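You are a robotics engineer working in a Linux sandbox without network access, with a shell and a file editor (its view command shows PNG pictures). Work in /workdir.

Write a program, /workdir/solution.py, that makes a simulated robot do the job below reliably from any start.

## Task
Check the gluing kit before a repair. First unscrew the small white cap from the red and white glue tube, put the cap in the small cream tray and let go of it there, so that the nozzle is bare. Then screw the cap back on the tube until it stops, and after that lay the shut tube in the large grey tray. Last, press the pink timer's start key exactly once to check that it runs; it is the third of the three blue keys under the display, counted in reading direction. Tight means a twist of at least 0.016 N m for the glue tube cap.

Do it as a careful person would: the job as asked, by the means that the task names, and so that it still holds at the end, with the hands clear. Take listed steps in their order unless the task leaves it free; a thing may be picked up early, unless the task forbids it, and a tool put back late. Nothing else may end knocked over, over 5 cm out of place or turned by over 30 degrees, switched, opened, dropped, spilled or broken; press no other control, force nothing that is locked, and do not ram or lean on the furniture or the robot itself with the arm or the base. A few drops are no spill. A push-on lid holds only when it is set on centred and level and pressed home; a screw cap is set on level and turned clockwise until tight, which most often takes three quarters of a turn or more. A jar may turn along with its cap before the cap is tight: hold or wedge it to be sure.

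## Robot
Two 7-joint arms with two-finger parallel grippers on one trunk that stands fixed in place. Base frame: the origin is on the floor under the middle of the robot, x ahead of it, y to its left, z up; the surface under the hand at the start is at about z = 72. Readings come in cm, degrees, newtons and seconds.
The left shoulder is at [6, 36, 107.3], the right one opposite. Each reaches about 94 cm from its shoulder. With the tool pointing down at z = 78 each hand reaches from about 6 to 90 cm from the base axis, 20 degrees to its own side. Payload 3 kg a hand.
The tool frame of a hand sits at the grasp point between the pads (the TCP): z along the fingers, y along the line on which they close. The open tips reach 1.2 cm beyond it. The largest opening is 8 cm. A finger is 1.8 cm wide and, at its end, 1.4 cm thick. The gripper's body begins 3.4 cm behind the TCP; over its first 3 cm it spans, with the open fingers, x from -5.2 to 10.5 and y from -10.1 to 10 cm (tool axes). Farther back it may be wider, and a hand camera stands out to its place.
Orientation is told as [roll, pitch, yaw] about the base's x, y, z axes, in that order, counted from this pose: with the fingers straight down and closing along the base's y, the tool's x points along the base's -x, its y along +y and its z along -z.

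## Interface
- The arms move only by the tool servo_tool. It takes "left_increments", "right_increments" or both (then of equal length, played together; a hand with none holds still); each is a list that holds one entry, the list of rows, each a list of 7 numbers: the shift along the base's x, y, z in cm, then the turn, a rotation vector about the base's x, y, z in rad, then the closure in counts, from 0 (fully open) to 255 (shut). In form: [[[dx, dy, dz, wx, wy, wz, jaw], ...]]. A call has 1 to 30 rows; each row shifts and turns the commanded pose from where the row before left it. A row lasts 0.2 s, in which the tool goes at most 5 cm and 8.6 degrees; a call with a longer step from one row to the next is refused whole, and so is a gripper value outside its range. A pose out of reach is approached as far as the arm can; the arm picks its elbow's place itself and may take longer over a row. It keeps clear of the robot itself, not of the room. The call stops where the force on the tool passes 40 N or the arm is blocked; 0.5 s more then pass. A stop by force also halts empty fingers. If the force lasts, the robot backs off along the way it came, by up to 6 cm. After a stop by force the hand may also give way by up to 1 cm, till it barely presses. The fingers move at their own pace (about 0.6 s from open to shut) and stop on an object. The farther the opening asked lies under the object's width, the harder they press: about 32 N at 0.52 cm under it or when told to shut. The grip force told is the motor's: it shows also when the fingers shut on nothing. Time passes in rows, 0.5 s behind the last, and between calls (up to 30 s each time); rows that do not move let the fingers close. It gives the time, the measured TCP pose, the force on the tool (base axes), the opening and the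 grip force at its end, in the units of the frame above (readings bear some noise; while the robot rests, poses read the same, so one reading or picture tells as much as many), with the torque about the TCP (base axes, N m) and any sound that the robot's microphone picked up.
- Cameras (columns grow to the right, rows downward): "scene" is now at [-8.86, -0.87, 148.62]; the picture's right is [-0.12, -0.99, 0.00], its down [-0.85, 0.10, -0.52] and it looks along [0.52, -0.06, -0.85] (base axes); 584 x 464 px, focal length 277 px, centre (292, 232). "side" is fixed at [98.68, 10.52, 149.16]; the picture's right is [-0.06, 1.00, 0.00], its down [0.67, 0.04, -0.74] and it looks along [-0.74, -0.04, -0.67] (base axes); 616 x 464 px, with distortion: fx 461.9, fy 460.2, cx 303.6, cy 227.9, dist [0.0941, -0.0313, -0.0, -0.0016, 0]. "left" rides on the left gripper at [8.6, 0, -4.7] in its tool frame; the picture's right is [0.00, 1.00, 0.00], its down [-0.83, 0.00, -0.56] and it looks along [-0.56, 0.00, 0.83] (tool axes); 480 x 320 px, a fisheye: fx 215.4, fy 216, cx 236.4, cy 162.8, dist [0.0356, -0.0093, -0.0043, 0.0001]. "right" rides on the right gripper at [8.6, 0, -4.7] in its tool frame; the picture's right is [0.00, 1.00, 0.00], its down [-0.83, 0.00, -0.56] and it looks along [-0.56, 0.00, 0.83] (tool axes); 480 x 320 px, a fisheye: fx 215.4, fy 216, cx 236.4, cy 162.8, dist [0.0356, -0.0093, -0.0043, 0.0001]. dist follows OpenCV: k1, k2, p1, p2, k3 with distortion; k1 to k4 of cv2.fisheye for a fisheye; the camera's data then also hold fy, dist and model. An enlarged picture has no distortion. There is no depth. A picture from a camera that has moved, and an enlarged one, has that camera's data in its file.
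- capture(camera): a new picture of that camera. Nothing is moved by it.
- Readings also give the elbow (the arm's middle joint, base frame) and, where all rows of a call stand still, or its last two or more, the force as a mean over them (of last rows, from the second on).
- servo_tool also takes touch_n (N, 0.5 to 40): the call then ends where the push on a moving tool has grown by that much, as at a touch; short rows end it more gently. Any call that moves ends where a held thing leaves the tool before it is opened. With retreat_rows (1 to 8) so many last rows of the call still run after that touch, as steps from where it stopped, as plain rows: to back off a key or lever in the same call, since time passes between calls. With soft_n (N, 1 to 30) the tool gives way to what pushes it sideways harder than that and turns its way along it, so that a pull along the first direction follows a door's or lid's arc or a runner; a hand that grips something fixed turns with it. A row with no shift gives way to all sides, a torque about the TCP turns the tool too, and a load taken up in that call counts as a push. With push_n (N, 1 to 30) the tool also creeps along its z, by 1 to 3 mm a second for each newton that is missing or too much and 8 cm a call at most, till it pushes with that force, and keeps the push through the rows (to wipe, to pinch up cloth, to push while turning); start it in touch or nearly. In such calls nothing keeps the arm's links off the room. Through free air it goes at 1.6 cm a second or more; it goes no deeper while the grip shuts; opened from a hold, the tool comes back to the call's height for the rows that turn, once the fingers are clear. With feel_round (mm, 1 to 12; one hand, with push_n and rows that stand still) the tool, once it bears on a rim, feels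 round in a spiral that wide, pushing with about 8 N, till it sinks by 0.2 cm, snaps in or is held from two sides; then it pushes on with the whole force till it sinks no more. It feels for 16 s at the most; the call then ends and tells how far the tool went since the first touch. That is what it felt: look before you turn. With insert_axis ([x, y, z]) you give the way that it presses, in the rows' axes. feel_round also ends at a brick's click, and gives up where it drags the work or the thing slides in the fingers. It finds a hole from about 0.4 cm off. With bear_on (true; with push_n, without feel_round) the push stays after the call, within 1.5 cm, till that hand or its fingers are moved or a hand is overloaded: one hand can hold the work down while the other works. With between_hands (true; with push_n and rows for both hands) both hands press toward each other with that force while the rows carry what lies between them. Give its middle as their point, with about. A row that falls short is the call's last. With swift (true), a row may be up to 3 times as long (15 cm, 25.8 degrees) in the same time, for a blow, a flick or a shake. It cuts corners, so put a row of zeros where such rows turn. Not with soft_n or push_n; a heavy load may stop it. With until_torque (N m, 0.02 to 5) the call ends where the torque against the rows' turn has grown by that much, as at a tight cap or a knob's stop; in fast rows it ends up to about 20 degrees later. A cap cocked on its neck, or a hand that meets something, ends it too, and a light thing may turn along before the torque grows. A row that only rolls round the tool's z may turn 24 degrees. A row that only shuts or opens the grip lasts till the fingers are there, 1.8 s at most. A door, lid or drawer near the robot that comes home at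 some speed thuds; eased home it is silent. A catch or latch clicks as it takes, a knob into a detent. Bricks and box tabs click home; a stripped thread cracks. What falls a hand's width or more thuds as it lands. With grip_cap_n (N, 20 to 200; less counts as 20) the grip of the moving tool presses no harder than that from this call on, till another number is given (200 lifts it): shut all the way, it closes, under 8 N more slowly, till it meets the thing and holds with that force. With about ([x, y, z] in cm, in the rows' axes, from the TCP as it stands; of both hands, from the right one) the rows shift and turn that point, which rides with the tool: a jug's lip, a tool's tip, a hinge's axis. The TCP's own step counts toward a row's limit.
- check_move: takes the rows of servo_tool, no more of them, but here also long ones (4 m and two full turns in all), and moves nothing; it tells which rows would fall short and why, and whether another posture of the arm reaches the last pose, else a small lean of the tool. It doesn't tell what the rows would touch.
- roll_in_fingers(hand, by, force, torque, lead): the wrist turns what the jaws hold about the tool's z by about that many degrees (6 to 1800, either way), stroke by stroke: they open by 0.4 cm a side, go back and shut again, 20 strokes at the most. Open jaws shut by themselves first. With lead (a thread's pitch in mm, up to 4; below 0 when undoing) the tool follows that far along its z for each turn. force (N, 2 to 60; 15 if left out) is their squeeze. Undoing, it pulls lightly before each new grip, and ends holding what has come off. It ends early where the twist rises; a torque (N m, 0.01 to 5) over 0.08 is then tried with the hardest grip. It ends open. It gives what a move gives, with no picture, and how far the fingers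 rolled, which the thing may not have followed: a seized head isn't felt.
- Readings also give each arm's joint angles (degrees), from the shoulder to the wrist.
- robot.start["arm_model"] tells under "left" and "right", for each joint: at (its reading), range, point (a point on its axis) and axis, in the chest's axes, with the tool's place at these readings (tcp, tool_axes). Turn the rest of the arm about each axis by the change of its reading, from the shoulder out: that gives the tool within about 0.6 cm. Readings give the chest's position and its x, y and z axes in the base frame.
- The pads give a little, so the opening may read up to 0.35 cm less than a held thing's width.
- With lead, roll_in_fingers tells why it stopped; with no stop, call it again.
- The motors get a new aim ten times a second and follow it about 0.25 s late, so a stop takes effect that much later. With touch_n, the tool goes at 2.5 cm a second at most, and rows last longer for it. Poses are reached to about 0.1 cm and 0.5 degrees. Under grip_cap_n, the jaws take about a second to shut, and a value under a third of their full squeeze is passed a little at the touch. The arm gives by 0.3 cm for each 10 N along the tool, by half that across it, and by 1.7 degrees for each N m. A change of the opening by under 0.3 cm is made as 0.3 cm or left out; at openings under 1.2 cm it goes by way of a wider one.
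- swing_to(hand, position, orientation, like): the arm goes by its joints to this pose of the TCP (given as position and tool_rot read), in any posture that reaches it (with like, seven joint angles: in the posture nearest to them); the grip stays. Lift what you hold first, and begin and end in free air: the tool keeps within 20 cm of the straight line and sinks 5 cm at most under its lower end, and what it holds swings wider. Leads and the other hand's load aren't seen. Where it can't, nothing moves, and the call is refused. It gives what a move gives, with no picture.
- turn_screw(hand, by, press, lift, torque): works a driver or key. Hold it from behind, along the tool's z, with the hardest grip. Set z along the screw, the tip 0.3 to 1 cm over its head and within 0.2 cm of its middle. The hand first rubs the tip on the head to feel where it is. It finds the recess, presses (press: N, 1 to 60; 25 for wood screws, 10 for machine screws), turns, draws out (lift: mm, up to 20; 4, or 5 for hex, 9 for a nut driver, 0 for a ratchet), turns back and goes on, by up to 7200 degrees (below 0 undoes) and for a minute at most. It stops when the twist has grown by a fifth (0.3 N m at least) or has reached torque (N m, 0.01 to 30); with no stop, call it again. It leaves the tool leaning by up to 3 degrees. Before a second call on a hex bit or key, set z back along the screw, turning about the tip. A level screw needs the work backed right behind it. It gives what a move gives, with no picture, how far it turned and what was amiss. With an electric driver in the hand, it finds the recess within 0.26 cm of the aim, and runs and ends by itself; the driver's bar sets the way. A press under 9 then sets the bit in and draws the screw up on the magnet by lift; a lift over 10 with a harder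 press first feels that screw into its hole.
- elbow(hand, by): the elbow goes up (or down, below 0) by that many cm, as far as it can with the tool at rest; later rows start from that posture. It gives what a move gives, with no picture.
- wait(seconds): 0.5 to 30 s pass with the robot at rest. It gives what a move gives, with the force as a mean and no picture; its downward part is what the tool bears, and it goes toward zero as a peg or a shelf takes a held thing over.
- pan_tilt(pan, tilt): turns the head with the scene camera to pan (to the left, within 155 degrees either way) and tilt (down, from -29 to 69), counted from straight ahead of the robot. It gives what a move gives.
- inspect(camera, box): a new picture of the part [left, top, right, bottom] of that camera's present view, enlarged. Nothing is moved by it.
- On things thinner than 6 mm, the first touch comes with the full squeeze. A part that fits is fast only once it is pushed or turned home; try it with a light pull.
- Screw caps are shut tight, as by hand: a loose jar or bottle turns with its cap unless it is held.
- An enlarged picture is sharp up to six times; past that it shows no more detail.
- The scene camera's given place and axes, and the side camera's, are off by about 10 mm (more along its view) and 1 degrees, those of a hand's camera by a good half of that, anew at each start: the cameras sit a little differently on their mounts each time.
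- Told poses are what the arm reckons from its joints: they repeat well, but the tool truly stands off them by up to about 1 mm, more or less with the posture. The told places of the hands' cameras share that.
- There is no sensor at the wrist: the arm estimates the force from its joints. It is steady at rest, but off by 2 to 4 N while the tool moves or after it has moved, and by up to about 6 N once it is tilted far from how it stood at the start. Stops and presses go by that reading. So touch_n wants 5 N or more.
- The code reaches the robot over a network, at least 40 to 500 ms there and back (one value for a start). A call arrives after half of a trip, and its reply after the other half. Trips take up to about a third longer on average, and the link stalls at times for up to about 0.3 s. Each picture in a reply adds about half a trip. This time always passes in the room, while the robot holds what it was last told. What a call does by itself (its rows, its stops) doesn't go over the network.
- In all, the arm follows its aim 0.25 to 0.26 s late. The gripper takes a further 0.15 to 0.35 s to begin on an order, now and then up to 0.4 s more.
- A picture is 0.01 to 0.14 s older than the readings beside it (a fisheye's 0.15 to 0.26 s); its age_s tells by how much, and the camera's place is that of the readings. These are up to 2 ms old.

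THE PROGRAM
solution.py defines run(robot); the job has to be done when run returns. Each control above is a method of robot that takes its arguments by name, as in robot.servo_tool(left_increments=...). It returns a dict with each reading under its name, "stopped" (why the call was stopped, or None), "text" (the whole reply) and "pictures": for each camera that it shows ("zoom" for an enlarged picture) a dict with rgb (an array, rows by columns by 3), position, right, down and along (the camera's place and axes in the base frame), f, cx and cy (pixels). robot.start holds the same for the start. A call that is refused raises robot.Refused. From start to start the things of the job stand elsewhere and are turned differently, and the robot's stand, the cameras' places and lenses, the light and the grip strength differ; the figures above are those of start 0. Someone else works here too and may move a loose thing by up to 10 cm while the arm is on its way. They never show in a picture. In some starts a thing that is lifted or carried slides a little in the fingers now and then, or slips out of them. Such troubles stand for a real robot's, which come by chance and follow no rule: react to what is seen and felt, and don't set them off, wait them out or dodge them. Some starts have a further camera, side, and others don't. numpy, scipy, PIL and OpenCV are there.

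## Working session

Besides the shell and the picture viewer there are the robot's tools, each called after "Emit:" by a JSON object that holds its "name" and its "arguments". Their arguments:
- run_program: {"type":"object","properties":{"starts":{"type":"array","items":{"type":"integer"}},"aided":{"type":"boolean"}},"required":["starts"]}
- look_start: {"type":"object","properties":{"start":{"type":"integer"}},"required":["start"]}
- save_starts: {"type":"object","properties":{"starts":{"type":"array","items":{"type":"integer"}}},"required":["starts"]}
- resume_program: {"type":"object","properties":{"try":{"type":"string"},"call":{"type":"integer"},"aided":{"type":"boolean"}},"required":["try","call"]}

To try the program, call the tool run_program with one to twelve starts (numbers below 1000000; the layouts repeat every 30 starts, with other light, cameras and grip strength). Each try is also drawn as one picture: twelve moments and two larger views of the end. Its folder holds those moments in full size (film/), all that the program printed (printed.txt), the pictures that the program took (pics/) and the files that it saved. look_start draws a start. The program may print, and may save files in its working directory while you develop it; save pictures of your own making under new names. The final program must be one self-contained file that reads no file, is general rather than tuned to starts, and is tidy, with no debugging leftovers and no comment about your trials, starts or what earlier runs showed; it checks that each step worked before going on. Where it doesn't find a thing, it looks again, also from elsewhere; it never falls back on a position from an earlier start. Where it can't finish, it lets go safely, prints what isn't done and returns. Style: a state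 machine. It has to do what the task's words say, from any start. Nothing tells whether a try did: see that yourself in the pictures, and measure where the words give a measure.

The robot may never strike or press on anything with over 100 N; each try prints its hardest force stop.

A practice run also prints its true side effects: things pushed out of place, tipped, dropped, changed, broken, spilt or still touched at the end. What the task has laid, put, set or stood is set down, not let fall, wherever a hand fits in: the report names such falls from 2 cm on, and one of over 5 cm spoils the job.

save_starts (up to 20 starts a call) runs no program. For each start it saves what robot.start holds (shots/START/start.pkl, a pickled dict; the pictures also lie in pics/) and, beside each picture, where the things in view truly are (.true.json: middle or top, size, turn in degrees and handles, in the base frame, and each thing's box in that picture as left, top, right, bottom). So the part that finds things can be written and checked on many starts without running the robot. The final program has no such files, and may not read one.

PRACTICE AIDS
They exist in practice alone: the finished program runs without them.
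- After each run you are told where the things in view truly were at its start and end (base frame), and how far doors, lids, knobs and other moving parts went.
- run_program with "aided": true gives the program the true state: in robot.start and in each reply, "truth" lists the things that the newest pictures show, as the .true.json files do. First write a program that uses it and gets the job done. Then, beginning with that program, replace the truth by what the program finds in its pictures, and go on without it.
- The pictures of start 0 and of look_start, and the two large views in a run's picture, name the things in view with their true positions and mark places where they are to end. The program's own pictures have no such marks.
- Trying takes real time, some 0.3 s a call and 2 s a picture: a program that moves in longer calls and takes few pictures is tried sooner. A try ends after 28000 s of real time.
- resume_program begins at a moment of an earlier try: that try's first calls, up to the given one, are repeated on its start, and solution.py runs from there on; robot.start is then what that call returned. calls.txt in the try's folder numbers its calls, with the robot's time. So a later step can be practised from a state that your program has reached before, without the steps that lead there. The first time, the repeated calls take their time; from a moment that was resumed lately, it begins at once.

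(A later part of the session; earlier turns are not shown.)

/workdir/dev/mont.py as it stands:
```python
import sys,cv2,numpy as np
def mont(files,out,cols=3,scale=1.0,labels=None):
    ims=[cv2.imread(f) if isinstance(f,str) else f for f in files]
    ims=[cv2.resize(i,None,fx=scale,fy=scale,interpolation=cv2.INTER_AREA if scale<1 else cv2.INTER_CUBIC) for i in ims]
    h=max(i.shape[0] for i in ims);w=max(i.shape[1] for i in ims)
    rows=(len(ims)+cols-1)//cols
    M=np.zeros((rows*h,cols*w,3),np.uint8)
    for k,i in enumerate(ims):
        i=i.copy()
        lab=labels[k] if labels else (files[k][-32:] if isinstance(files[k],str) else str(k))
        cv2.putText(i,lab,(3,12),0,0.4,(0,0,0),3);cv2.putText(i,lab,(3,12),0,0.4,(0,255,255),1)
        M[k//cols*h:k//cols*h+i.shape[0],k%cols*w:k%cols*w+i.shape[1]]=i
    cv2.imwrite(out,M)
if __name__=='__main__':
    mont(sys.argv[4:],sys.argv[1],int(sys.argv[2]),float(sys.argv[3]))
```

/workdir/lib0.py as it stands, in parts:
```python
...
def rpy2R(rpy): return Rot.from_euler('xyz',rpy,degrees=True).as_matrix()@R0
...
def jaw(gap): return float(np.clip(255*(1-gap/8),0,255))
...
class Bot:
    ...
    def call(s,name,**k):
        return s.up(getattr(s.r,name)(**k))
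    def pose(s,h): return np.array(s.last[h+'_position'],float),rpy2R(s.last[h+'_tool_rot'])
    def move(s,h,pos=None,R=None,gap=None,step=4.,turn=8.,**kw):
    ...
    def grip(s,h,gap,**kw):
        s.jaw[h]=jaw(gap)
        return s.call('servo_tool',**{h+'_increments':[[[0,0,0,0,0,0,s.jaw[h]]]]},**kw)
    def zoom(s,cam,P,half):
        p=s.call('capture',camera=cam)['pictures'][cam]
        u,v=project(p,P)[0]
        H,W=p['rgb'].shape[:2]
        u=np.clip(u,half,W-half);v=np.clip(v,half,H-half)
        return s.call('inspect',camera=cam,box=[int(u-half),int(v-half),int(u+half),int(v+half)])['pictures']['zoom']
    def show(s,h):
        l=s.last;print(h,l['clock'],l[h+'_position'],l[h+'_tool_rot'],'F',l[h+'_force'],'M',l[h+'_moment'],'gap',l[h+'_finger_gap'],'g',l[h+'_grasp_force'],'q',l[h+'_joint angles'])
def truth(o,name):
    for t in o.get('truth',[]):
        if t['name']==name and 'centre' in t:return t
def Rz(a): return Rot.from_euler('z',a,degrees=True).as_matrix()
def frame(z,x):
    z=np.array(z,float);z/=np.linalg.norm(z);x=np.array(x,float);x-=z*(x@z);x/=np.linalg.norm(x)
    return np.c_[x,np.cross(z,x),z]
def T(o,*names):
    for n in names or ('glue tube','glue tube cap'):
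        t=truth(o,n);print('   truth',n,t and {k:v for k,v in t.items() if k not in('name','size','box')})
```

View /workdir/v/m1.png

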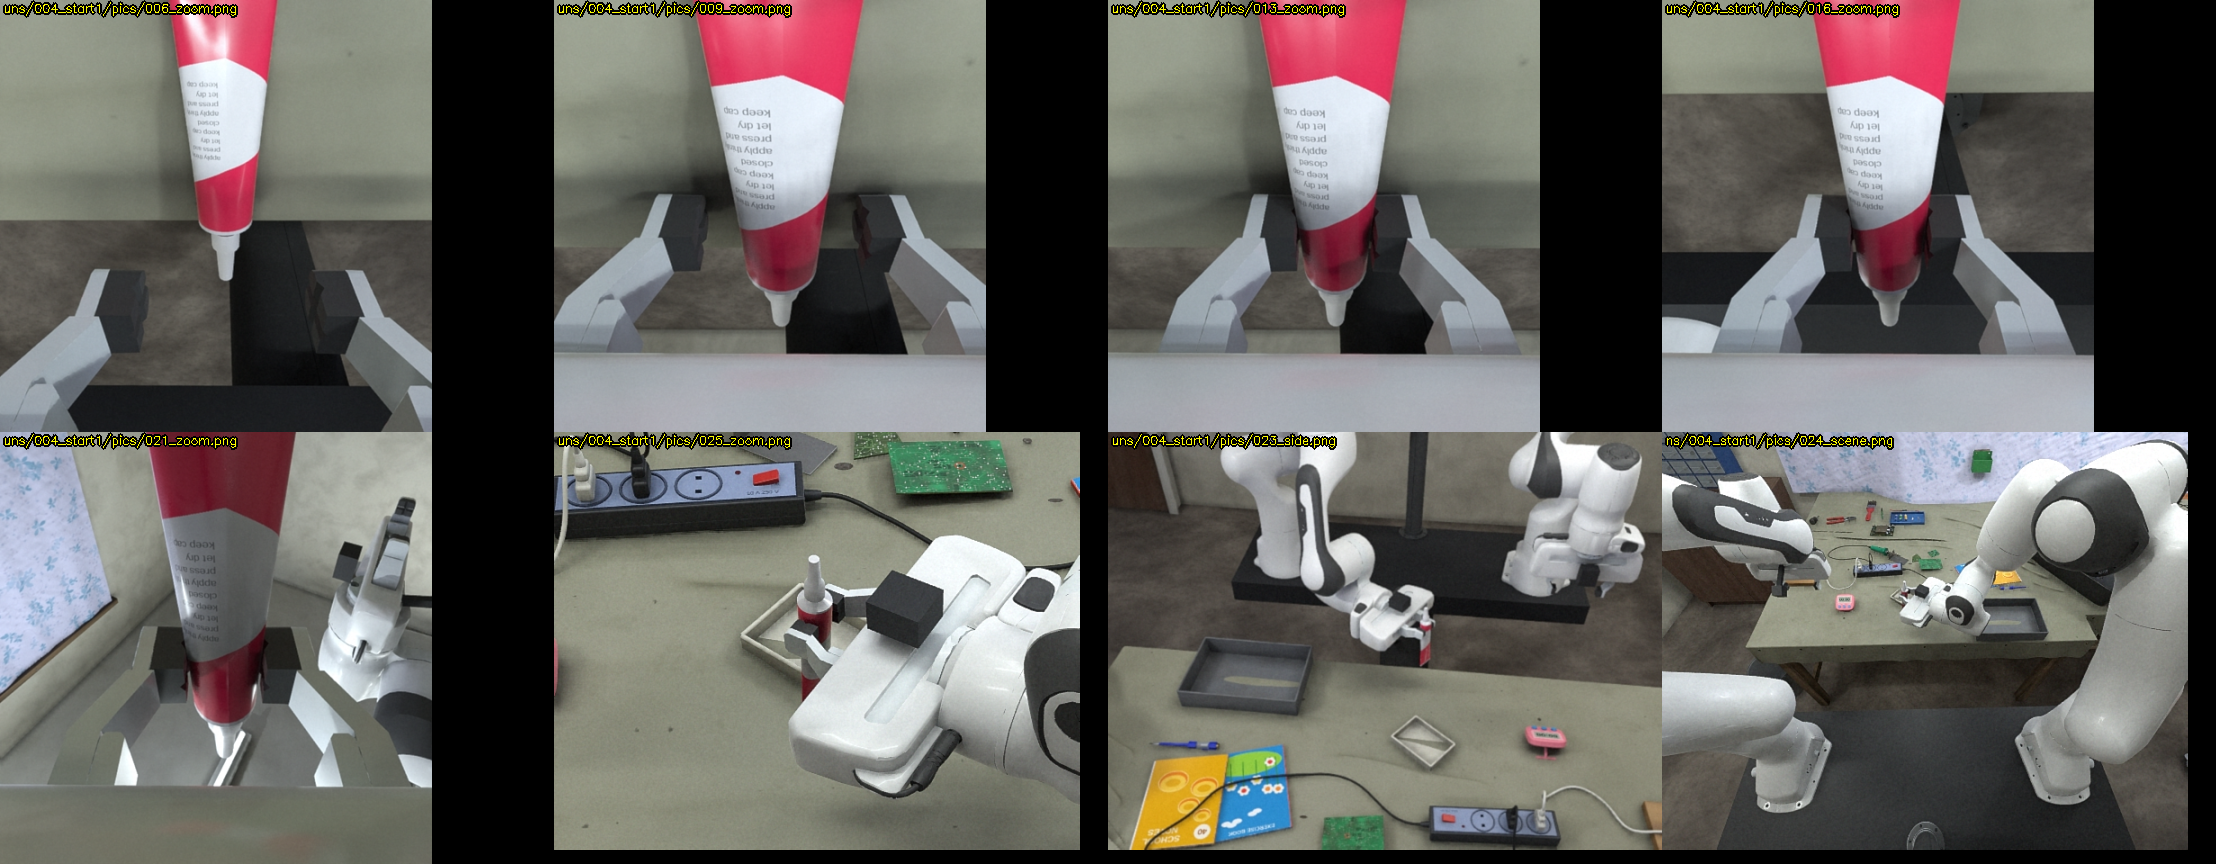

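```bash
cd /workdir; cat > solution.py <<'E'
import sys,os
sys.path.insert(0,'/workdir')
from lib0 import *
def run(robot):
    b=Bot(robot)
    tube=np.array(truth(robot.start,'glue tube')['centre'])
    b.move('left',[45,35,104],rpy2R([0,0,0]))
    g=tube+[-2.2,0,0];g[2]=73.3
    b.move('right',g+[0,0,15],rpy2R([0,0,90]),gap=5)
    b.move('right',g+[0,0,6],rpy2R([0,5,180]))
    b.move('right',g,step=1.5);b.show('right')
    o=b.grip('right',0,grip_cap_n=20);b.show('right')
    b.move('right',g+[0,0,12]);b.show('right')
    H=np.array([52,5,89.])
    b.move('right',H,rpy2R([0,0,110]));b.show('right')
    b.move('right',H,frame(Rz(100)@[1,0,0],[0,0,-1]));b.show('right')
    b.zoom('scene',H,45);T(b.last)
    c=np.array(truth(b.last,'glue tube cap')['centre'])
    b.move('left',c+[0,0,10],rpy2R([0,0,-60]),gap=2.5);b.show('left')
    b.move('left',c+[0,0,4]);b.show('left')
    b.zoom('left',c,70)
    b.move('left',c+[0,0,-0.1],step=1);b.show('left')
    b.zoom('left',c,70)
    o=b.grip('left',0,grip_cap_n=20);b.show('left');b.show('right');print(o['text'][-400:])
    b.zoom('left',c,70);b.zoom('right',c,50);T(b.last)
E
cat > dev/last.sh <<'E'
ls -d /workdir/runs/* | sort | tail -${1:-1}
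E
```

```text
(no output)
```

Emit:
{"name": "run_program", "arguments": {"starts": [1], "aided": true}}

```text
start 1: the program ran to its end; ended at 30 s after 22 calls; force stops 0; side effects: glue tube is still touched; glue tube/cap is still touched; picture: runs/005_start1/film.png
truly, at the start (base frame, cm): glue tube middle [48.0, 9.9, 72.8], turned -90.0 degrees; glue tube cap middle [41.8, 9.8, 73.3], turned -90.0 degrees; screw tray top [66.0, 6.6, 72.2], turned 51.0 degrees; scrap tray top [52.0, -34.2, 72.2], turned 89.0 degrees; timer start key middle [60.4, 30.0, 74.3], slid to -0.0 (shut 0.0, open 0.2); timer second key middle [60.4, 32.0, 74.3], slid to -0.0 (shut 0.0, open 0.2); timer minute key middle [60.4, 34.0, 74.3], slid to -0.0 (shut 0.0, open 0.2); pink kitchen timer middle [63.0, 32.0, 74.3], turned -90.0 degrees; blue notebook cover middle [80.5, -26.4, 72.5], turned to -0.0 degrees (shut 0.0, open 180.0); blue notebook middle [80.6, -26.5, 72.2], turned -72.0 degrees; test lamp cord middle [78.2, 36.9, 74.7]; scrap tray middle [52.0, -34.2, 74.5], turned 89.0 degrees; blue mains tester middle [71.5, -42.6, 72.7], turned -87.0 degrees; test lamp plug middle [83.4, 28.0, 76.5], turned -86.0 degrees; screw tray middle [66.0, 6.6, 72.9], turned 51.0 degrees; soldering iron plug middle [83.8, 23.0, 76.5], turned -86.0 degrees
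truly, at the end (base frame, cm): glue tube middle [51.7, 5.8, 86.9], turned -177.0 degrees; glue tube cap middle [51.8, 4.7, 93.0], turned -177.0 degrees; screw tray top [66.0, 6.6, 72.2], turned 51.0 degrees; scrap tray top [52.0, -34.2, 72.2], turned 89.0 degrees; timer start key middle [60.4, 30.0, 74.3], slid to -0.0 (shut 0.0, open 0.2); screw tray middle [66.0, 6.6, 72.9], turned 51.0 degrees; timer second key middle [60.4, 32.0, 74.3], slid to -0.0 (shut 0.0, open 0.2); pink kitchen timer middle [63.0, 32.0, 74.3], turned -90.0 degrees; timer minute key middle [60.4, 34.0, 74.3], slid to -0.0 (shut 0.0, open 0.2); power strip switch middle [84.6, 11.8, 75.4], turned to -0.0 degrees (shut 0.0, open 24.0); power strip middle [84.1, 19.2, 73.6], turned -86.0 degrees; soldering iron plug middle [83.8, 23.0, 76.5], turned -86.0 degrees; test lamp plug middle [83.4, 28.0, 76.5], turned -86.0 degrees; red-ringed circuit board middle [88.5, -5.1, 72.7], turned -84.0 degrees; scrap tray middle [52.0, -34.2, 74.5], turned 89.0 degrees; test lamp cord middle [78.2, 36.9, 74.7]
truly, parts that move: timer start key slides from 0 (shut) to 2 (open) mm: -0 at the start, -0 to -0 on the way, -0 at the end; timer second key slides from 0 (shut) to 2 (open) mm: -0 at the start, -0 to -0 on the way, -0 at the end; timer minute key slides from 0 (shut) to 2 (open) mm: -0 at the start, -0 to -0 on the way, -0 at the end; blue notebook cover turns from 0 (shut) to 180 (open) degrees: -0 at the start, -0 to -0 on the way, -0 at the end; yellow notebook cover turns from 0 (shut) to 180 (open) degrees: -0 at the start, -0 to -0 on the way, -0 at the end; power strip switch turns from 0 (shut) to 24 (open) degrees: -0 at the start, -0 to -0 on the way, -0 at the end
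right 9.0 [45.87, 9.96, 73.4] [0.1, 4.7, 179.7] F [0.8, 0.2, 1.9] M [0.02, 0.1, 0.04] gap 5.0 g 0.1 q [22.7, 47.3, 25.4, 109.7, -46.1, 30.5, -98.6]
right 11.2 [45.86, 9.92, 73.37] [0.2, 4.7, 179.6] F [-0.4, -0.7, 2.0] M [0.02, 0.2, 0.06] gap 2.37 g 17.7 q [22.7, 47.3, 25.4, 109.7, -46.1, 30.5, -98.6]
right 12.5 [45.75, 9.83, 85.27] [0.2, 4.7, 179.6] F [1.0, 1.8, 0.6] M [-0.29, 0.09, 0.05] gap 2.33 g 20.5 q [14.9, 32.9, 35.5, 115.3, -36.0, 39.3, -105.6]
right 15.1 [51.97, 4.99, 89.01] [-0.1, 0.1, 110.4] F [-0.4, 0.2, 0.9] M [-0.35, -0.02, -0.22] gap 2.33 g 20.6 q [16.1, 27.7, 27.0, 112.3, -17.9, 44.0, -56.9]
right 18.4 [52.0, 4.95, 89.05] [106.9, -89.7, -7.1] F [-0.4, -1.2, 1.1] M [-0.47, -0.38, 0.11] gap 2.33 g 20.8 q [-43.1, 90.5, 73.4, 122.4, 24.7, 23.6, -126.2]
   truth glue tube {'centre': [51.8, 5.7, 86.9], 'yaw': -176.0, 'tilt': 9, 'foot_top_z': [79.7, 94.1]}
   truth glue tube cap {'centre': [51.9, 4.8, 93.0], 'yaw': -176.0, 'tilt': 9, 'foot_top_z': [91.3, 94.7]}
left 21.6 [51.87, 4.77, 103.07] [0.1, 0.1, -60.4] F [0.9, 2.6, 1.1] M [-0.29, -0.07, -0.1] gap 2.44 g 0.2 q [18.3, 3.8, 16.2, 120.2, -1.4, 56.2, -25.1]
left 22.8 [51.92, 4.93, 96.93] [0.1, -0.1, -60.2] F [0.2, 0.6, 1.9] M [-0.14, -0.12, -0.08] gap 2.44 g 0.0 q [18.4, 8.6, 15.9, 124.1, -3.2, 47.6, -23.9]
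left 25.4 [51.92, 4.73, 92.91] [0.0, -0.1, -60.2] F [0.8, 0.0, 1.3] M [0.11, -0.06, -0.03] gap 2.44 g 0.2 q [18.9, 12.7, 15.5, 125.4, -5.0, 42.4, -22.4]
left 28.0 [51.92, 4.76, 92.97] [0.2, -0.2, -60.1] F [2.9, -0.3, 0.5] M [0.09, -0.17, 0.05] gap 1.18 g 18.2 q [18.9, 12.6, 15.5, 125.5, -5.1, 42.2, -22.2]
right 28.0 [51.92, 5.01, 89.01] [82.8, -89.7, 17.0] F [-1.6, -1.9, 1.4] M [-0.37, -0.25, 0.11] gap 2.33 g 20.5 q [-43.1, 90.5, 73.4, 122.5, 24.7, 23.3, -126.2]
[-0.19, -1.88, 0.87]
right_moment: [-0.37, -0.25, 0.11]
right_finger_gap: 2.33
right_grasp_force: 20.5
right_joint angles: [-43.1, 90.5, 73.4, 122.5, 24.7, 23.3, -126.2]
right_elbow: [34.49, -51.79, 104.7]
left joints allow a turn about the tool's z of: [220.0, -140.0]
chest position: [-0.0, -0.01, 107.27]
chest axes: [[1.0, 0.0, 0.0], [0.0, 1.0, 0.0], [0.0, 0.0, 1.0]]
head pan, tilt: [-1.3, 55.1]
   truth glue tube {'centre': [51.7, 5.8, 86.9], 'yaw': -177.0, 'tilt': 10, 'foot_top_z': [79.7, 94.1]}
   truth glue tube cap {'centre': [51.8, 4.7, 93.0], 'yaw': -177.0, 'tilt': 10, 'foot_top_z': [91.3, 94.6]}
```

```bash
cd /workdir; sed -i 's/rpy2R(\[0,5,180\])/rpy2R([0,-5,180])/' solution.py; cat >> solution.py <<'E'
    for k in range(3):
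        o=b.call('roll_in_fingers',hand='left',by=-180,force=15,lead=-2);print(o['text'][:300],'...',o['text'][-300:],o['stopped']);b.show('left');b.show('right')
        b.zoom('left',c,70);T(b.last)
    print('.'*1600)
E
```

```text
(no output)
```

Emit:
{"name": "run_program", "arguments": {"starts": [1], "aided": true}}

```text
start 1: the program ran to its end; ended at 102 s after 31 calls; force stops 0; side effects: glue tube is still touched; picture: runs/006_start1/film.png
truly, at the start (base frame, cm): glue tube middle [48.0, 9.9, 72.8], turned -90.0 degrees; glue tube cap middle [41.8, 9.8, 73.3], turned -90.0 degrees; screw tray top [66.0, 6.6, 72.2], turned 51.0 degrees; scrap tray top [52.0, -34.2, 72.2], turned 89.0 degrees; timer start key middle [60.4, 30.0, 74.3], slid to -0.0 (shut 0.0, open 0.2); timer second key middle [60.4, 32.0, 74.3], slid to -0.0 (shut 0.0, open 0.2); timer minute key middle [60.4, 34.0, 74.3], slid to -0.0 (shut 0.0, open 0.2); pink kitchen timer middle [63.0, 32.0, 74.3], turned -90.0 degrees; blue notebook cover middle [80.5, -26.4, 72.5], turned to -0.0 degrees (shut 0.0, open 180.0); blue notebook middle [80.6, -26.5, 72.2], turned -72.0 degrees; test lamp cord middle [78.2, 36.9, 74.7]; scrap tray middle [52.0, -34.2, 74.5], turned 89.0 degrees; blue mains tester middle [71.5, -42.6, 72.7], turned -87.0 degrees; test lamp plug middle [83.4, 28.0, 76.5], turned -86.0 degrees; screw tray middle [66.0, 6.6, 72.9], turned 51.0 degrees; soldering iron plug middle [83.8, 23.0, 76.5], turned -86.0 degrees
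truly, at the end (base frame, cm): glue tube middle [51.7, 5.6, 87.0], turned -176.0 degrees; glue tube cap middle [51.7, 5.6, 93.4], turned -1.0 degrees; screw tray top [66.0, 6.6, 72.2], turned 51.0 degrees; scrap tray top [52.0, -34.2, 72.2], turned 89.0 degrees; timer start key middle [60.4, 30.0, 74.3], slid to -0.0 (shut 0.0, open 0.2); screw tray middle [66.0, 6.6, 72.9], turned 51.0 degrees; timer second key middle [60.4, 32.0, 74.3], slid to -0.0 (shut 0.0, open 0.2); pink kitchen timer middle [63.0, 32.0, 74.3], turned -90.0 degrees; timer minute key middle [60.4, 34.0, 74.3], slid to -0.0 (shut 0.0, open 0.2); power strip switch middle [84.6, 11.8, 75.4], turned to -0.0 degrees (shut 0.0, open 24.0); power strip middle [84.1, 19.2, 73.6], turned -86.0 degrees; soldering iron plug middle [83.8, 23.0, 76.5], turned -86.0 degrees; test lamp plug middle [83.4, 28.0, 76.5], turned -86.0 degrees; red-ringed circuit board middle [88.5, -5.1, 72.7], turned -84.0 degrees; scrap tray middle [52.0, -34.2, 74.5], turned 89.0 degrees; test lamp cord middle [78.2, 36.9, 74.7]
truly, parts that move: timer start key slides from 0 (shut) to 2 (open) mm: -0 at the start, -0 to -0 on the way, -0 at the end; timer second key slides from 0 (shut) to 2 (open) mm: -0 at the start, -0 to -0 on the way, -0 at the end; timer minute key slides from 0 (shut) to 2 (open) mm: -0 at the start, -0 to -0 on the way, -0 at the end; blue notebook cover turns from 0 (shut) to 180 (open) degrees: -0 at the start, -0 to -0 on the way, -0 at the end; yellow notebook cover turns from 0 (shut) to 180 (open) degrees: -0 at the start, -0 to -0 on the way, -0 at the end; power strip switch turns from 0 (shut) to 24 (open) degrees: -0 at the start, -0 to -0 on the way, -0 at the end
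 angles: [16.6, 11.6, 17.0, 126.8, -5.0, 42.0, -23.7]
left_elbow: ... ap: 2.33
right_grasp_force: 19.2
right_joint angles: [-43.1, 91.2, 73.9, 122.8, 22.7, 22.7, -124.8]
right_elbow: [34.39, -51.8, 104.31]
chest position: [-0.0, -0.01, 107.27]
chest axes: [[1.0, 0.0, 0.0], [0.0, 1.0, 0.0], [0.0, 0.0, 1.0]]
head pan, tilt: [-1.3, 55.1]
fingers rolled: -180.0
strokes: 3 None
left 101.2 [51.81, 5.68, 93.09] [0.1, -0.2, -60.7] F [1.4, 1.2, 1.0] M [-0.17, 0.04, -0.09] gap 1.92 g 0.0 q [16.6, 11.6, 17.0, 126.8, -5.0, 42.0, -23.7]
right 101.2 [51.89, 5.22, 89.34] [23.8, -90.0, 76.1] F [0.3, -1.8, 2.5] M [-0.59, -0.27, -0.04] gap 2.33 g 19.2 q [-43.1, 91.2, 73.9, 122.8, 22.7, 22.7, -124.8]
   truth glue tube {'centre': [51.7, 5.6, 87.0], 'yaw': -176.0, 'tilt': 1, 'foot_top_z': [79.8, 94.1]}
   truth glue tube cap {'centre': [51.8, 5.6, 93.4], 'yaw': -1.0, 'tilt': 1, 'foot_top_z': [91.8, 95.0]}
.............................................................................................................................................................................................................................................................................................................................................................................................................................................................................................................................................................................................................................................................................................................................................................................................................................................................................................................................................................................................................................................................................................................................................................................................................................................................................................................................................................................................................................................................................................................................................................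...................................................................................................
```

```bash
cd /workdir; R=runs/006_start1; grep -E "^(left|right) [0-9]|truth|fingers rolled|strokes|stop" $R/printed.txt | cut -c1-200 | tail -32; python3 dev/mont.py v/m1.png 4 0.9 $(ls $R/pics/*zoom*.png)
```

```text
right 9.0 [45.72, 9.97, 73.32] [0.0, -5.1, 179.7] F [0.9, -0.2, 4.9] M [0.04, 0.1, 0.08] gap 5.0 g 0.0 q [16.7, 50.9, 31.8, 106.2, -35.9, 37.5, -110.0]
right 11.2 [45.72, 9.96, 73.32] [0.0, -5.1, 179.7] F [1.3, 0.5, 2.4] M [-0.01, 0.11, 0.07] gap 2.33 g 19.9 q [16.7, 50.8, 31.8, 106.3, -35.9, 37.4, -110.0]
right 12.5 [45.8, 9.81, 85.27] [0.0, -5.1, 179.7] F [1.0, 2.0, 0.7] M [-0.32, 0.05, 0.08] gap 2.33 g 18.6 q [9.5, 37.3, 41.1, 110.8, -27.8, 46.7, -114.1]
right 15.1 [52.1, 5.06, 88.97] [0.2, -0.1, 110.1] F [-0.6, 0.2, 0.6] M [-0.35, -0.05, -0.24] gap 2.33 g 19.4 q [15.3, 28.3, 27.8, 111.6, -18.1, 44.5, -56.7]
right 18.3 [51.93, 5.11, 89.0] [157.5, -90.0, -57.7] F [-0.1, -1.2, 1.1] M [-0.42, -0.46, 0.12] gap 2.33 g 19.1 q [-43.2, 91.6, 73.6, 122.5, 22.7, 22.9, -125.2]
   truth glue tube {'centre': [51.8, 5.5, 86.6], 'yaw': -176.0, 'tilt': 1, 'foot_top_z': [79.5, 93.7]}
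   truth glue tube cap {'centre': [51.8, 5.5, 92.7], 'yaw': -176.0, 'tilt': 1, 'foot_top_z': [91.1, 94.4]}
left 22.2 [51.85, 5.63, 102.72] [0.0, 0.1, -59.9] F [0.4, 2.7, 0.6] M [-0.24, -0.07, -0.02] gap 2.44 g 0.0 q [18.0, 3.2, 15.7, 121.5, -1.1, 55.6, -25.6]
left 24.2 [51.76, 5.4, 96.66] [0.0, 0.1, -59.9] F [0.5, 0.9, 1.6] M [-0.16, -0.05, 0.14] gap 2.44 g 0.0 q [18.4, 8.2, 15.6, 124.9, -3.1, 47.3, -24.0]
left 26.8 [51.8, 5.53, 92.61] [0.0, 0.2, -59.9] F [0.3, 0.2, 1.7] M [-0.03, -0.07, 0.02] gap 2.44 g 0.1 q [18.6, 12.3, 15.1, 126.4, -4.9, 42.0, -22.9]
left 29.4 [51.83, 5.53, 92.66] [0.0, 0.1, -60.1] F [1.1, 0.5, 2.4] M [-0.06, 0.12, 0.04] gap 1.15 g 15.7 q [18.6, 12.3, 15.2, 126.4, -4.8, 42.0, -23.0]
right 29.4 [51.94, 5.09, 88.98] [30.6, -90.0, 69.1] F [0.7, -1.2, 1.2] M [-0.49, -0.23, 0.21] gap 2.33 g 19.1 q [-43.2, 91.5, 73.5, 122.6, 22.7, 22.8, -125.1]
   truth glue tube {'centre': [51.8, 5.5, 86.6], 'yaw': -176.0, 'tilt': 1, 'foot_top_z': [79.5, 93.7]}
   truth glue tube cap {'centre': [51.8, 5.5, 92.7], 'yaw': -176.0, 'tilt': 1, 'foot_top_z': [91.1, 94.3]}
fingers rolled: -180.0
strokes: 3 None
left 53.3 [51.77, 5.6, 92.81] [0.0, 0.1, -60.3] F [1.3, 0.2, 1.3] M [-0.03, 0.09, -0.16] gap 1.92 g 0.0 q [17.8, 12.0, 15.9, 126.5, -4.9, 42.1, -23.2]
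right 53.3 [51.94, 5.14, 89.11] [23.5, -90.0, 76.4] F [0.5, -1.8, 0.1] M [-0.39, -0.1, 0.21] gap 2.33 g 19.1 q [-43.2, 91.3, 73.6, 122.6, 22.7, 22.9, -125.0]
   truth glue tube {'centre': [51.8, 5.5, 86.7], 'yaw': -176.0, 'tilt': 0, 'foot_top_z': [79.6, 93.8]}
   truth glue tube cap {'centre': [51.8, 5.5, 93.0], 'yaw': 0.0, 'tilt': 0, 'foot_top_z': [91.4, 94.6]}
fingers rolled: -180.0
strokes: 3 None
left 77.0 [51.78, 5.62, 92.92] [0.1, 0.1, -60.4] F [1.6, 1.3, 0.3] M [-0.18, 0.15, -0.04] gap 1.92 g 0.0 q [17.2, 11.9, 16.5, 126.6, -5.1, 42.2, -23.2]
right 77.0 [51.88, 5.18, 89.23] [22.4, -90.0, 77.5] F [-0.3, -1.0, -0.5] M [-0.33, 0.0, -0.01] gap 2.33 g 18.8 q [-43.1, 91.3, 73.7, 122.7, 22.7, 22.8, -124.9]
   truth glue tube {'centre': [51.8, 5.6, 86.8], 'yaw': -176.0, 'tilt': 0, 'foot_top_z': [79.7, 93.9]}
   truth glue tube cap {'centre': [51.7, 5.5, 93.2], 'yaw': 180.0, 'tilt': 0, 'foot_top_z': [91.6, 94.8]}
fingers rolled: -180.0
strokes: 3 None
left 101.2 [51.81, 5.68, 93.09] [0.1, -0.2, -60.7] F [1.4, 1.2, 1.0] M [-0.17, 0.04, -0.09] gap 1.92 g 0.0 q [16.6, 11.6, 17.0, 126.8, -5.0, 42.0, -23.7]
right 101.2 [51.89, 5.22, 89.34] [23.8, -90.0, 76.1] F [0.3, -1.8, 2.5] M [-0.59, -0.27, -0.04] gap 2.33 g 19.2 q [-43.1, 91.2, 73.9, 122.8, 22.7, 22.7, -124.8]
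   truth glue tube {'centre': [51.7, 5.6, 87.0], 'yaw': -176.0, 'tilt': 1, 'foot_top_z': [79.8, 94.1]}
   truth glue tube cap {'centre': [51.8, 5.6, 93.4], 'yaw': -1.0, 'tilt': 1, 'foot_top_z': [91.8, 95.0]}
```

View /workdir/v/m1.png

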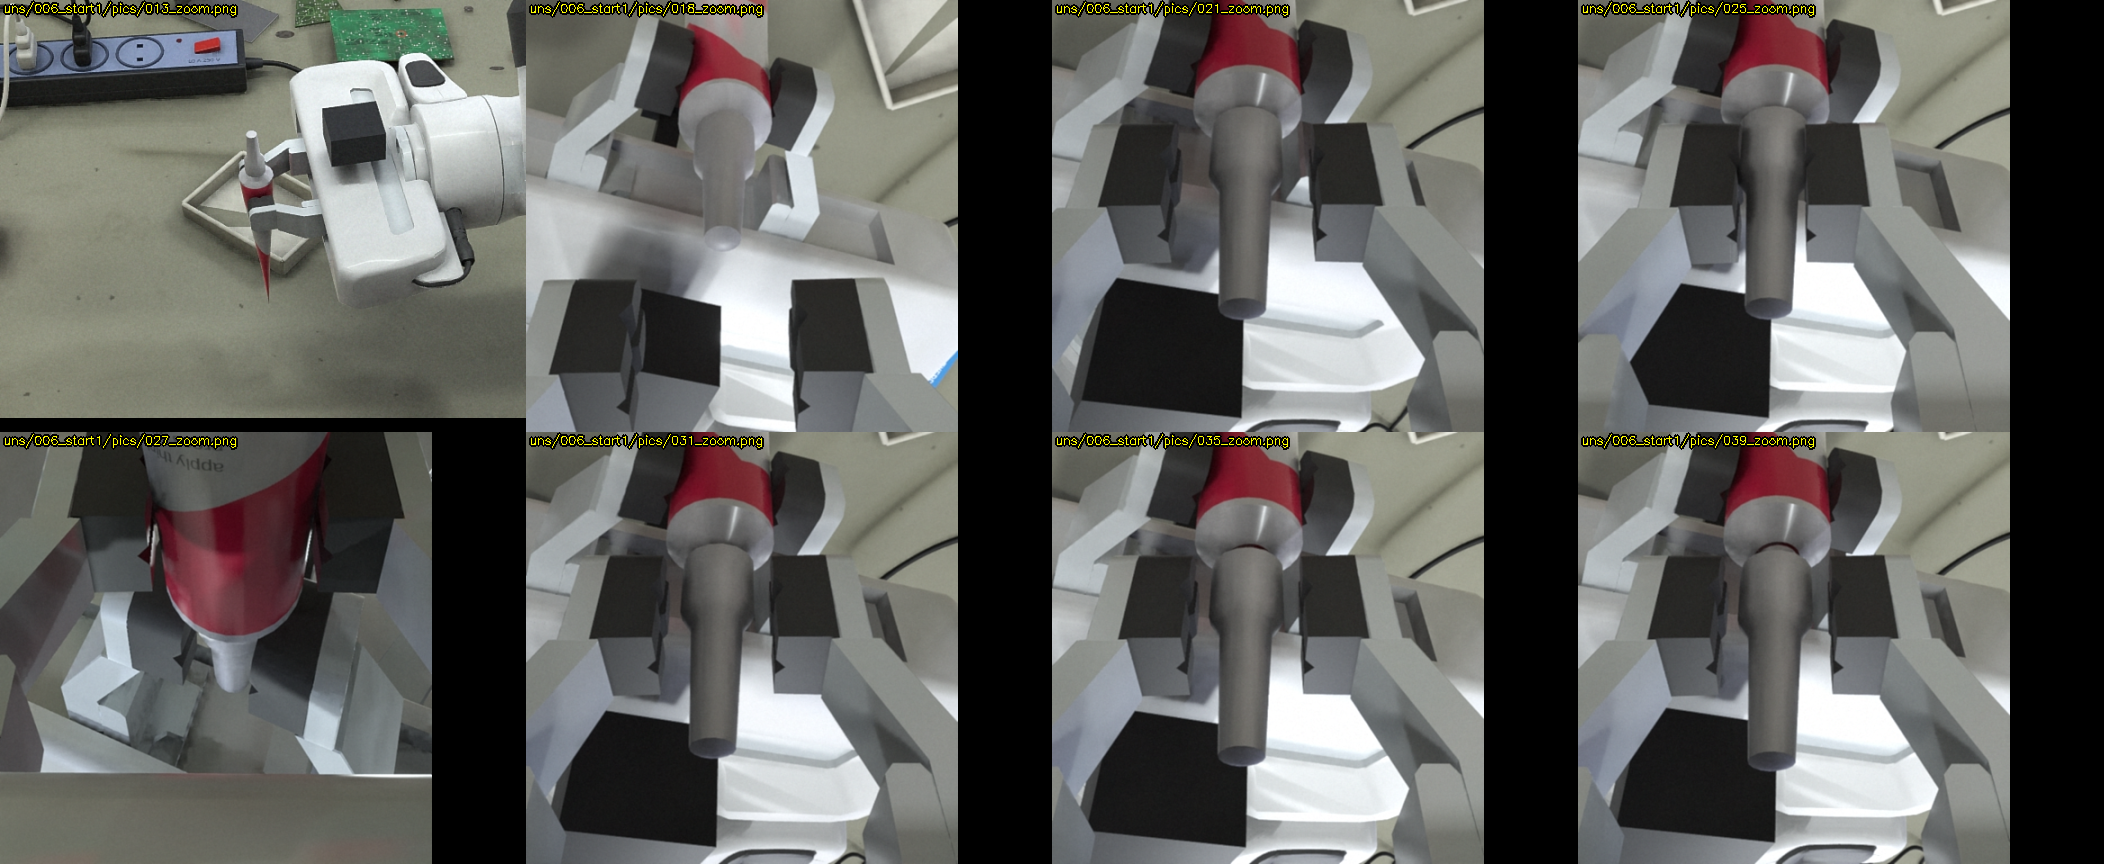

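```bash
cd /workdir; cat > solution.py <<'E'
import sys,os
sys.path.insert(0,'/workdir')
from lib0 import *
def extra(o): return {k:v for k,v in o.items() if not k.startswith(('left','right','chest','head','text','truth','pictures'))}
def run(robot):
    b=Bot(robot);b.jaw['right']=255
    c,_=b.pose('left')
    for k in range(8):
        o=b.call('roll_in_fingers',hand='left',by=-120,force=15,lead=-2);print(extra(o));b.show('left');b.show('right')
        b.call('capture',camera='left');T(b.last)
        if o['left_finger_gap']<1.5:break
    b.jaw['left']=255
    c,_=b.pose('left')
    b.zoom('left',c,70)
    b.move('left',c+[0,0,1.5],step=.5);b.show('left');b.zoom('left',c,70);T(b.last)
    b.move('left',c+[0,0,4],step=.5);b.show('left');b.zoom('left',c,70);T(b.last)
    b.zoom('scene',c,25);b.zoom('right',c,50);b.zoom('side',c,35)
E
```

```text
(no output)
```

Emit:
{"name": "resume_program", "arguments": {"try": "006_start1", "call": 31, "aided": true}}

```text
start 1: the program ran to its end; ended at 120 s after 16 calls; force stops 0; side effects: glue tube is still touched; glue tube/cap is still touched; picture: runs/007_start1/film.png
truly, at the start (base frame, cm): glue tube middle [48.0, 9.9, 72.8], turned -90.0 degrees; glue tube cap middle [41.8, 9.8, 73.3], turned -90.0 degrees; screw tray top [66.0, 6.6, 72.2], turned 51.0 degrees; scrap tray top [52.0, -34.2, 72.2], turned 89.0 degrees; timer start key middle [60.4, 30.0, 74.3], slid to -0.0 (shut 0.0, open 0.2); timer second key middle [60.4, 32.0, 74.3], slid to -0.0 (shut 0.0, open 0.2); timer minute key middle [60.4, 34.0, 74.3], slid to -0.0 (shut 0.0, open 0.2); pink kitchen timer middle [63.0, 32.0, 74.3], turned -90.0 degrees; blue notebook cover middle [80.5, -26.4, 72.5], turned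 to -0.0 degrees (shut 0.0, open 180.0); blue notebook middle [80.6, -26.5, 72.2], turned -72.0 degrees; test lamp cord middle [78.2, 36.9, 74.7]; scrap tray middle [52.0, -34.2, 74.5], turned 89.0 degrees; blue mains tester middle [71.5, -42.6, 72.7], turned -87.0 degrees; test lamp plug middle [83.4, 28.0, 76.5], turned -86.0 degrees; screw tray middle [66.0, 6.6, 72.9], turned 51.0 degrees; soldering iron plug middle [83.8, 23.0, 76.5], turned -86.0 degrees
truly, at the end (base frame, cm): glue tube middle [51.7, 5.6, 87.0], turned -176.0 degrees; glue tube cap middle [51.8, 5.6, 98.0], turned 119.0 degrees; screw tray top [66.0, 6.6, 72.2], turned 51.0 degrees; scrap tray top [52.0, -34.2, 72.2], turned 89.0 degrees; timer start key middle [60.4, 30.0, 74.3], slid to -0.0 (shut 0.0, open 0.2); screw tray middle [66.0, 6.6, 72.9], turned 51.0 degrees; timer second key middle [60.4, 32.0, 74.3], slid to -0.0 (shut 0.0, open 0.2); pink kitchen timer middle [63.0, 32.0, 74.3], turned -90.0 degrees; timer minute key middle [60.4, 34.0, 74.3], slid to -0.0 (shut 0.0, open 0.2); power strip switch middle [84.6, 11.8, 75.4], turned to -0.0 degrees (shut 0.0, open 24.0); power strip middle [84.1, 19.2, 73.6], turned -86.0 degrees; soldering iron plug middle [83.8, 23.0, 76.5], turned -86.0 degrees; test lamp plug middle [83.4, 28.0, 76.5], turned -86.0 degrees; red-ringed circuit board middle [88.5, -5.1, 72.7], turned -84.0 degrees; scrap tray middle [52.0, -34.2, 74.5], turned 89.0 degrees; test lamp cord middle [78.2, 36.9, 74.7]
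truly, parts that move: timer start key slides from 0 (shut) to 2 (open) mm: -0 at the start, -0 to -0 on the way, -0 at the end; timer second key slides from 0 (shut) to 2 (open) mm: -0 at the start, -0 to -0 on the way, -0 at the end; timer minute key slides from 0 (shut) to 2 (open) mm: -0 at the start, -0 to -0 on the way, -0 at the end; blue notebook cover turns from 0 (shut) to 180 (open) degrees: -0 at the start, -0 to -0 on the way, -0 at the end; yellow notebook cover turns from 0 (shut) to 180 (open) degrees: -0 at the start, -0 to -0 on the way, -0 at the end; power strip switch turns from 0 (shut) to 24 (open) degrees: -0 at the start, -0 to -0 on the way, -0 at the end
{'stopped': 'it has come off its thread and is still held', 'clock': 110.7, 'fingers rolled': -120.0, 'strokes': 2}
left 110.7 [51.82, 5.68, 93.63] [-0.1, 0.1, 59.4] F [1.1, -0.1, 1.0] M [0.15, 0.03, -0.08] gap 1.15 g 21.0 q [28.2, 10.7, 5.3, 126.5, -1.3, 42.8, 93.7]
right 110.7 [51.88, 5.24, 89.35] [26.0, -90.0, 73.8] F [0.2, -1.8, 2.5] M [-0.59, -0.29, -0.05] gap 2.33 g 19.7 q [-43.1, 91.2, 73.9, 122.8, 22.7, 22.7, -124.8]
   truth glue tube {'centre': [51.7, 5.6, 87.0], 'yaw': -176.0, 'tilt': 0, 'foot_top_z': [79.8, 94.1]}
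   truth glue tube cap {'centre': [51.8, 5.6, 93.9], 'yaw': 119.0, 'tilt': 1, 'foot_top_z': [92.3, 95.5]}
left 113.3 [51.78, 5.71, 95.08] [0.0, 0.1, 59.4] F [1.1, 0.1, 0.0] M [-0.04, 0.06, -0.13] gap 1.15 g 21.2 q [28.2, 9.1, 5.3, 126.0, -1.0, 44.8, 93.6]
   truth glue tube {'centre': [51.7, 5.6, 87.0], 'yaw': -176.0, 'tilt': 0, 'foot_top_z': [79.8, 94.1]}
   truth glue tube cap {'centre': [51.8, 5.7, 95.4], 'yaw': 119.0, 'tilt': 1, 'foot_top_z': [93.8, 97.0]}
left 116.1 [51.89, 5.59, 97.69] [-0.1, 0.1, 59.4] F [2.3, 0.5, 0.6] M [-0.08, 0.1, -0.09] gap 1.15 g 21.3 q [28.1, 6.9, 5.5, 124.7, -0.7, 48.4, 93.4]
   truth glue tube {'centre': [51.7, 5.6, 87.0], 'yaw': -176.0, 'tilt': 0, 'foot_top_z': [79.8, 94.1]}
   truth glue tube cap {'centre': [51.8, 5.6, 98.0], 'yaw': 119.0, 'tilt': 1, 'foot_top_z': [96.3, 99.6]}
```

```bash
cd /workdir; R=runs/007_start1; python3 dev/mont.py v/m1.png 3 1 $(ls $R/pics/*zoom*.png | tail -6)
```

```text
(no output)
```

View /workdir/v/m1.png

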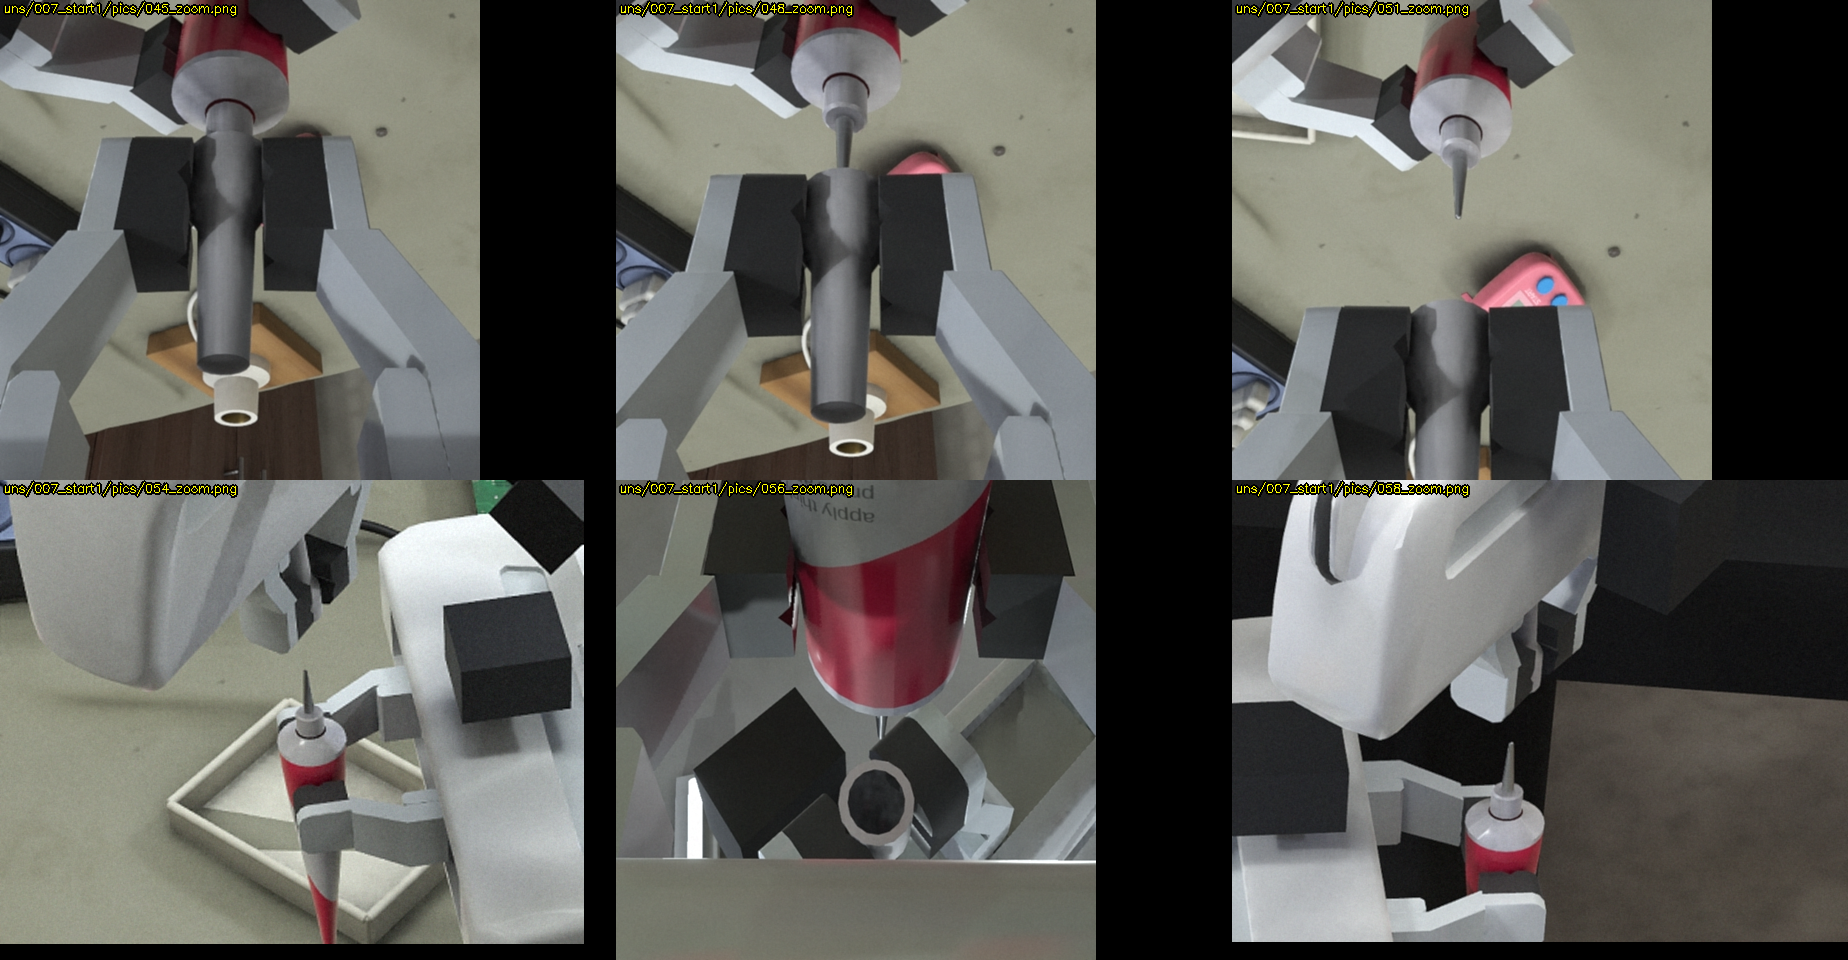

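```bash
cd /workdir; tail -3 runs/007_start1/calls.txt; cat >> lib0.py <<'E'
def extra(o): return {k:v for k,v in o.items() if not k.startswith(('left','right','chest','head','text','truth','pictures'))}
E
cat > solution.py <<'E'
import sys,os
sys.path.insert(0,'/workdir')
from lib0 import *
def run(robot):
    b=Bot(robot);b.jaw['right']=255;b.jaw['left']=255
    c,RB=b.pose('left');H,RA=b.pose('right')
    b.move('right',H+[0,-18,0]);b.show('right')
    t=np.array([66,6.6,72.2])
    b.move('left',t+[0,0,12],rpy2R([0,0,0]))
    b.move('left',t+[0,0,2.5]);b.show('left')
    b.zoom('left',t+[0,0,2],70);T(b.last)
    o=b.move('left',t+[0,0,0.8],step=0.1,touch_n=5);b.show('left');print(extra(o))
    b.zoom('left',t+[0,0,2],70);T(b.last)
    p,_=b.pose('left')
    b.grip('left',2.5);b.show('left')
    b.zoom('left',t+[0,0,2],70);T(b.last)
    b.move('left',p+[0,0,6]);b.call('wait',seconds=2)
    b.zoom('left',t+[0,0,2],70);T(b.last)
    b.move('left',p+[0,0,0.3],step=1);b.show('left')
    b.grip('left',0,grip_cap_n=20);b.show('left')
    b.zoom('left',t+[0,0,2],70);T(b.last)
    b.move('left',p+[0,0,25]);
    b.move('left',c+[0,0,2],rpy2R([0,0,-60]));b.move('right',H);b.show('right');b.show('left')
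    b.zoom('left',c-[0,0,2],70);b.zoom('right',c,50);T(b.last)
E
```

```text
45 118.5 s inspect
46 118.8 s capture
47 119.3 s inspect
```

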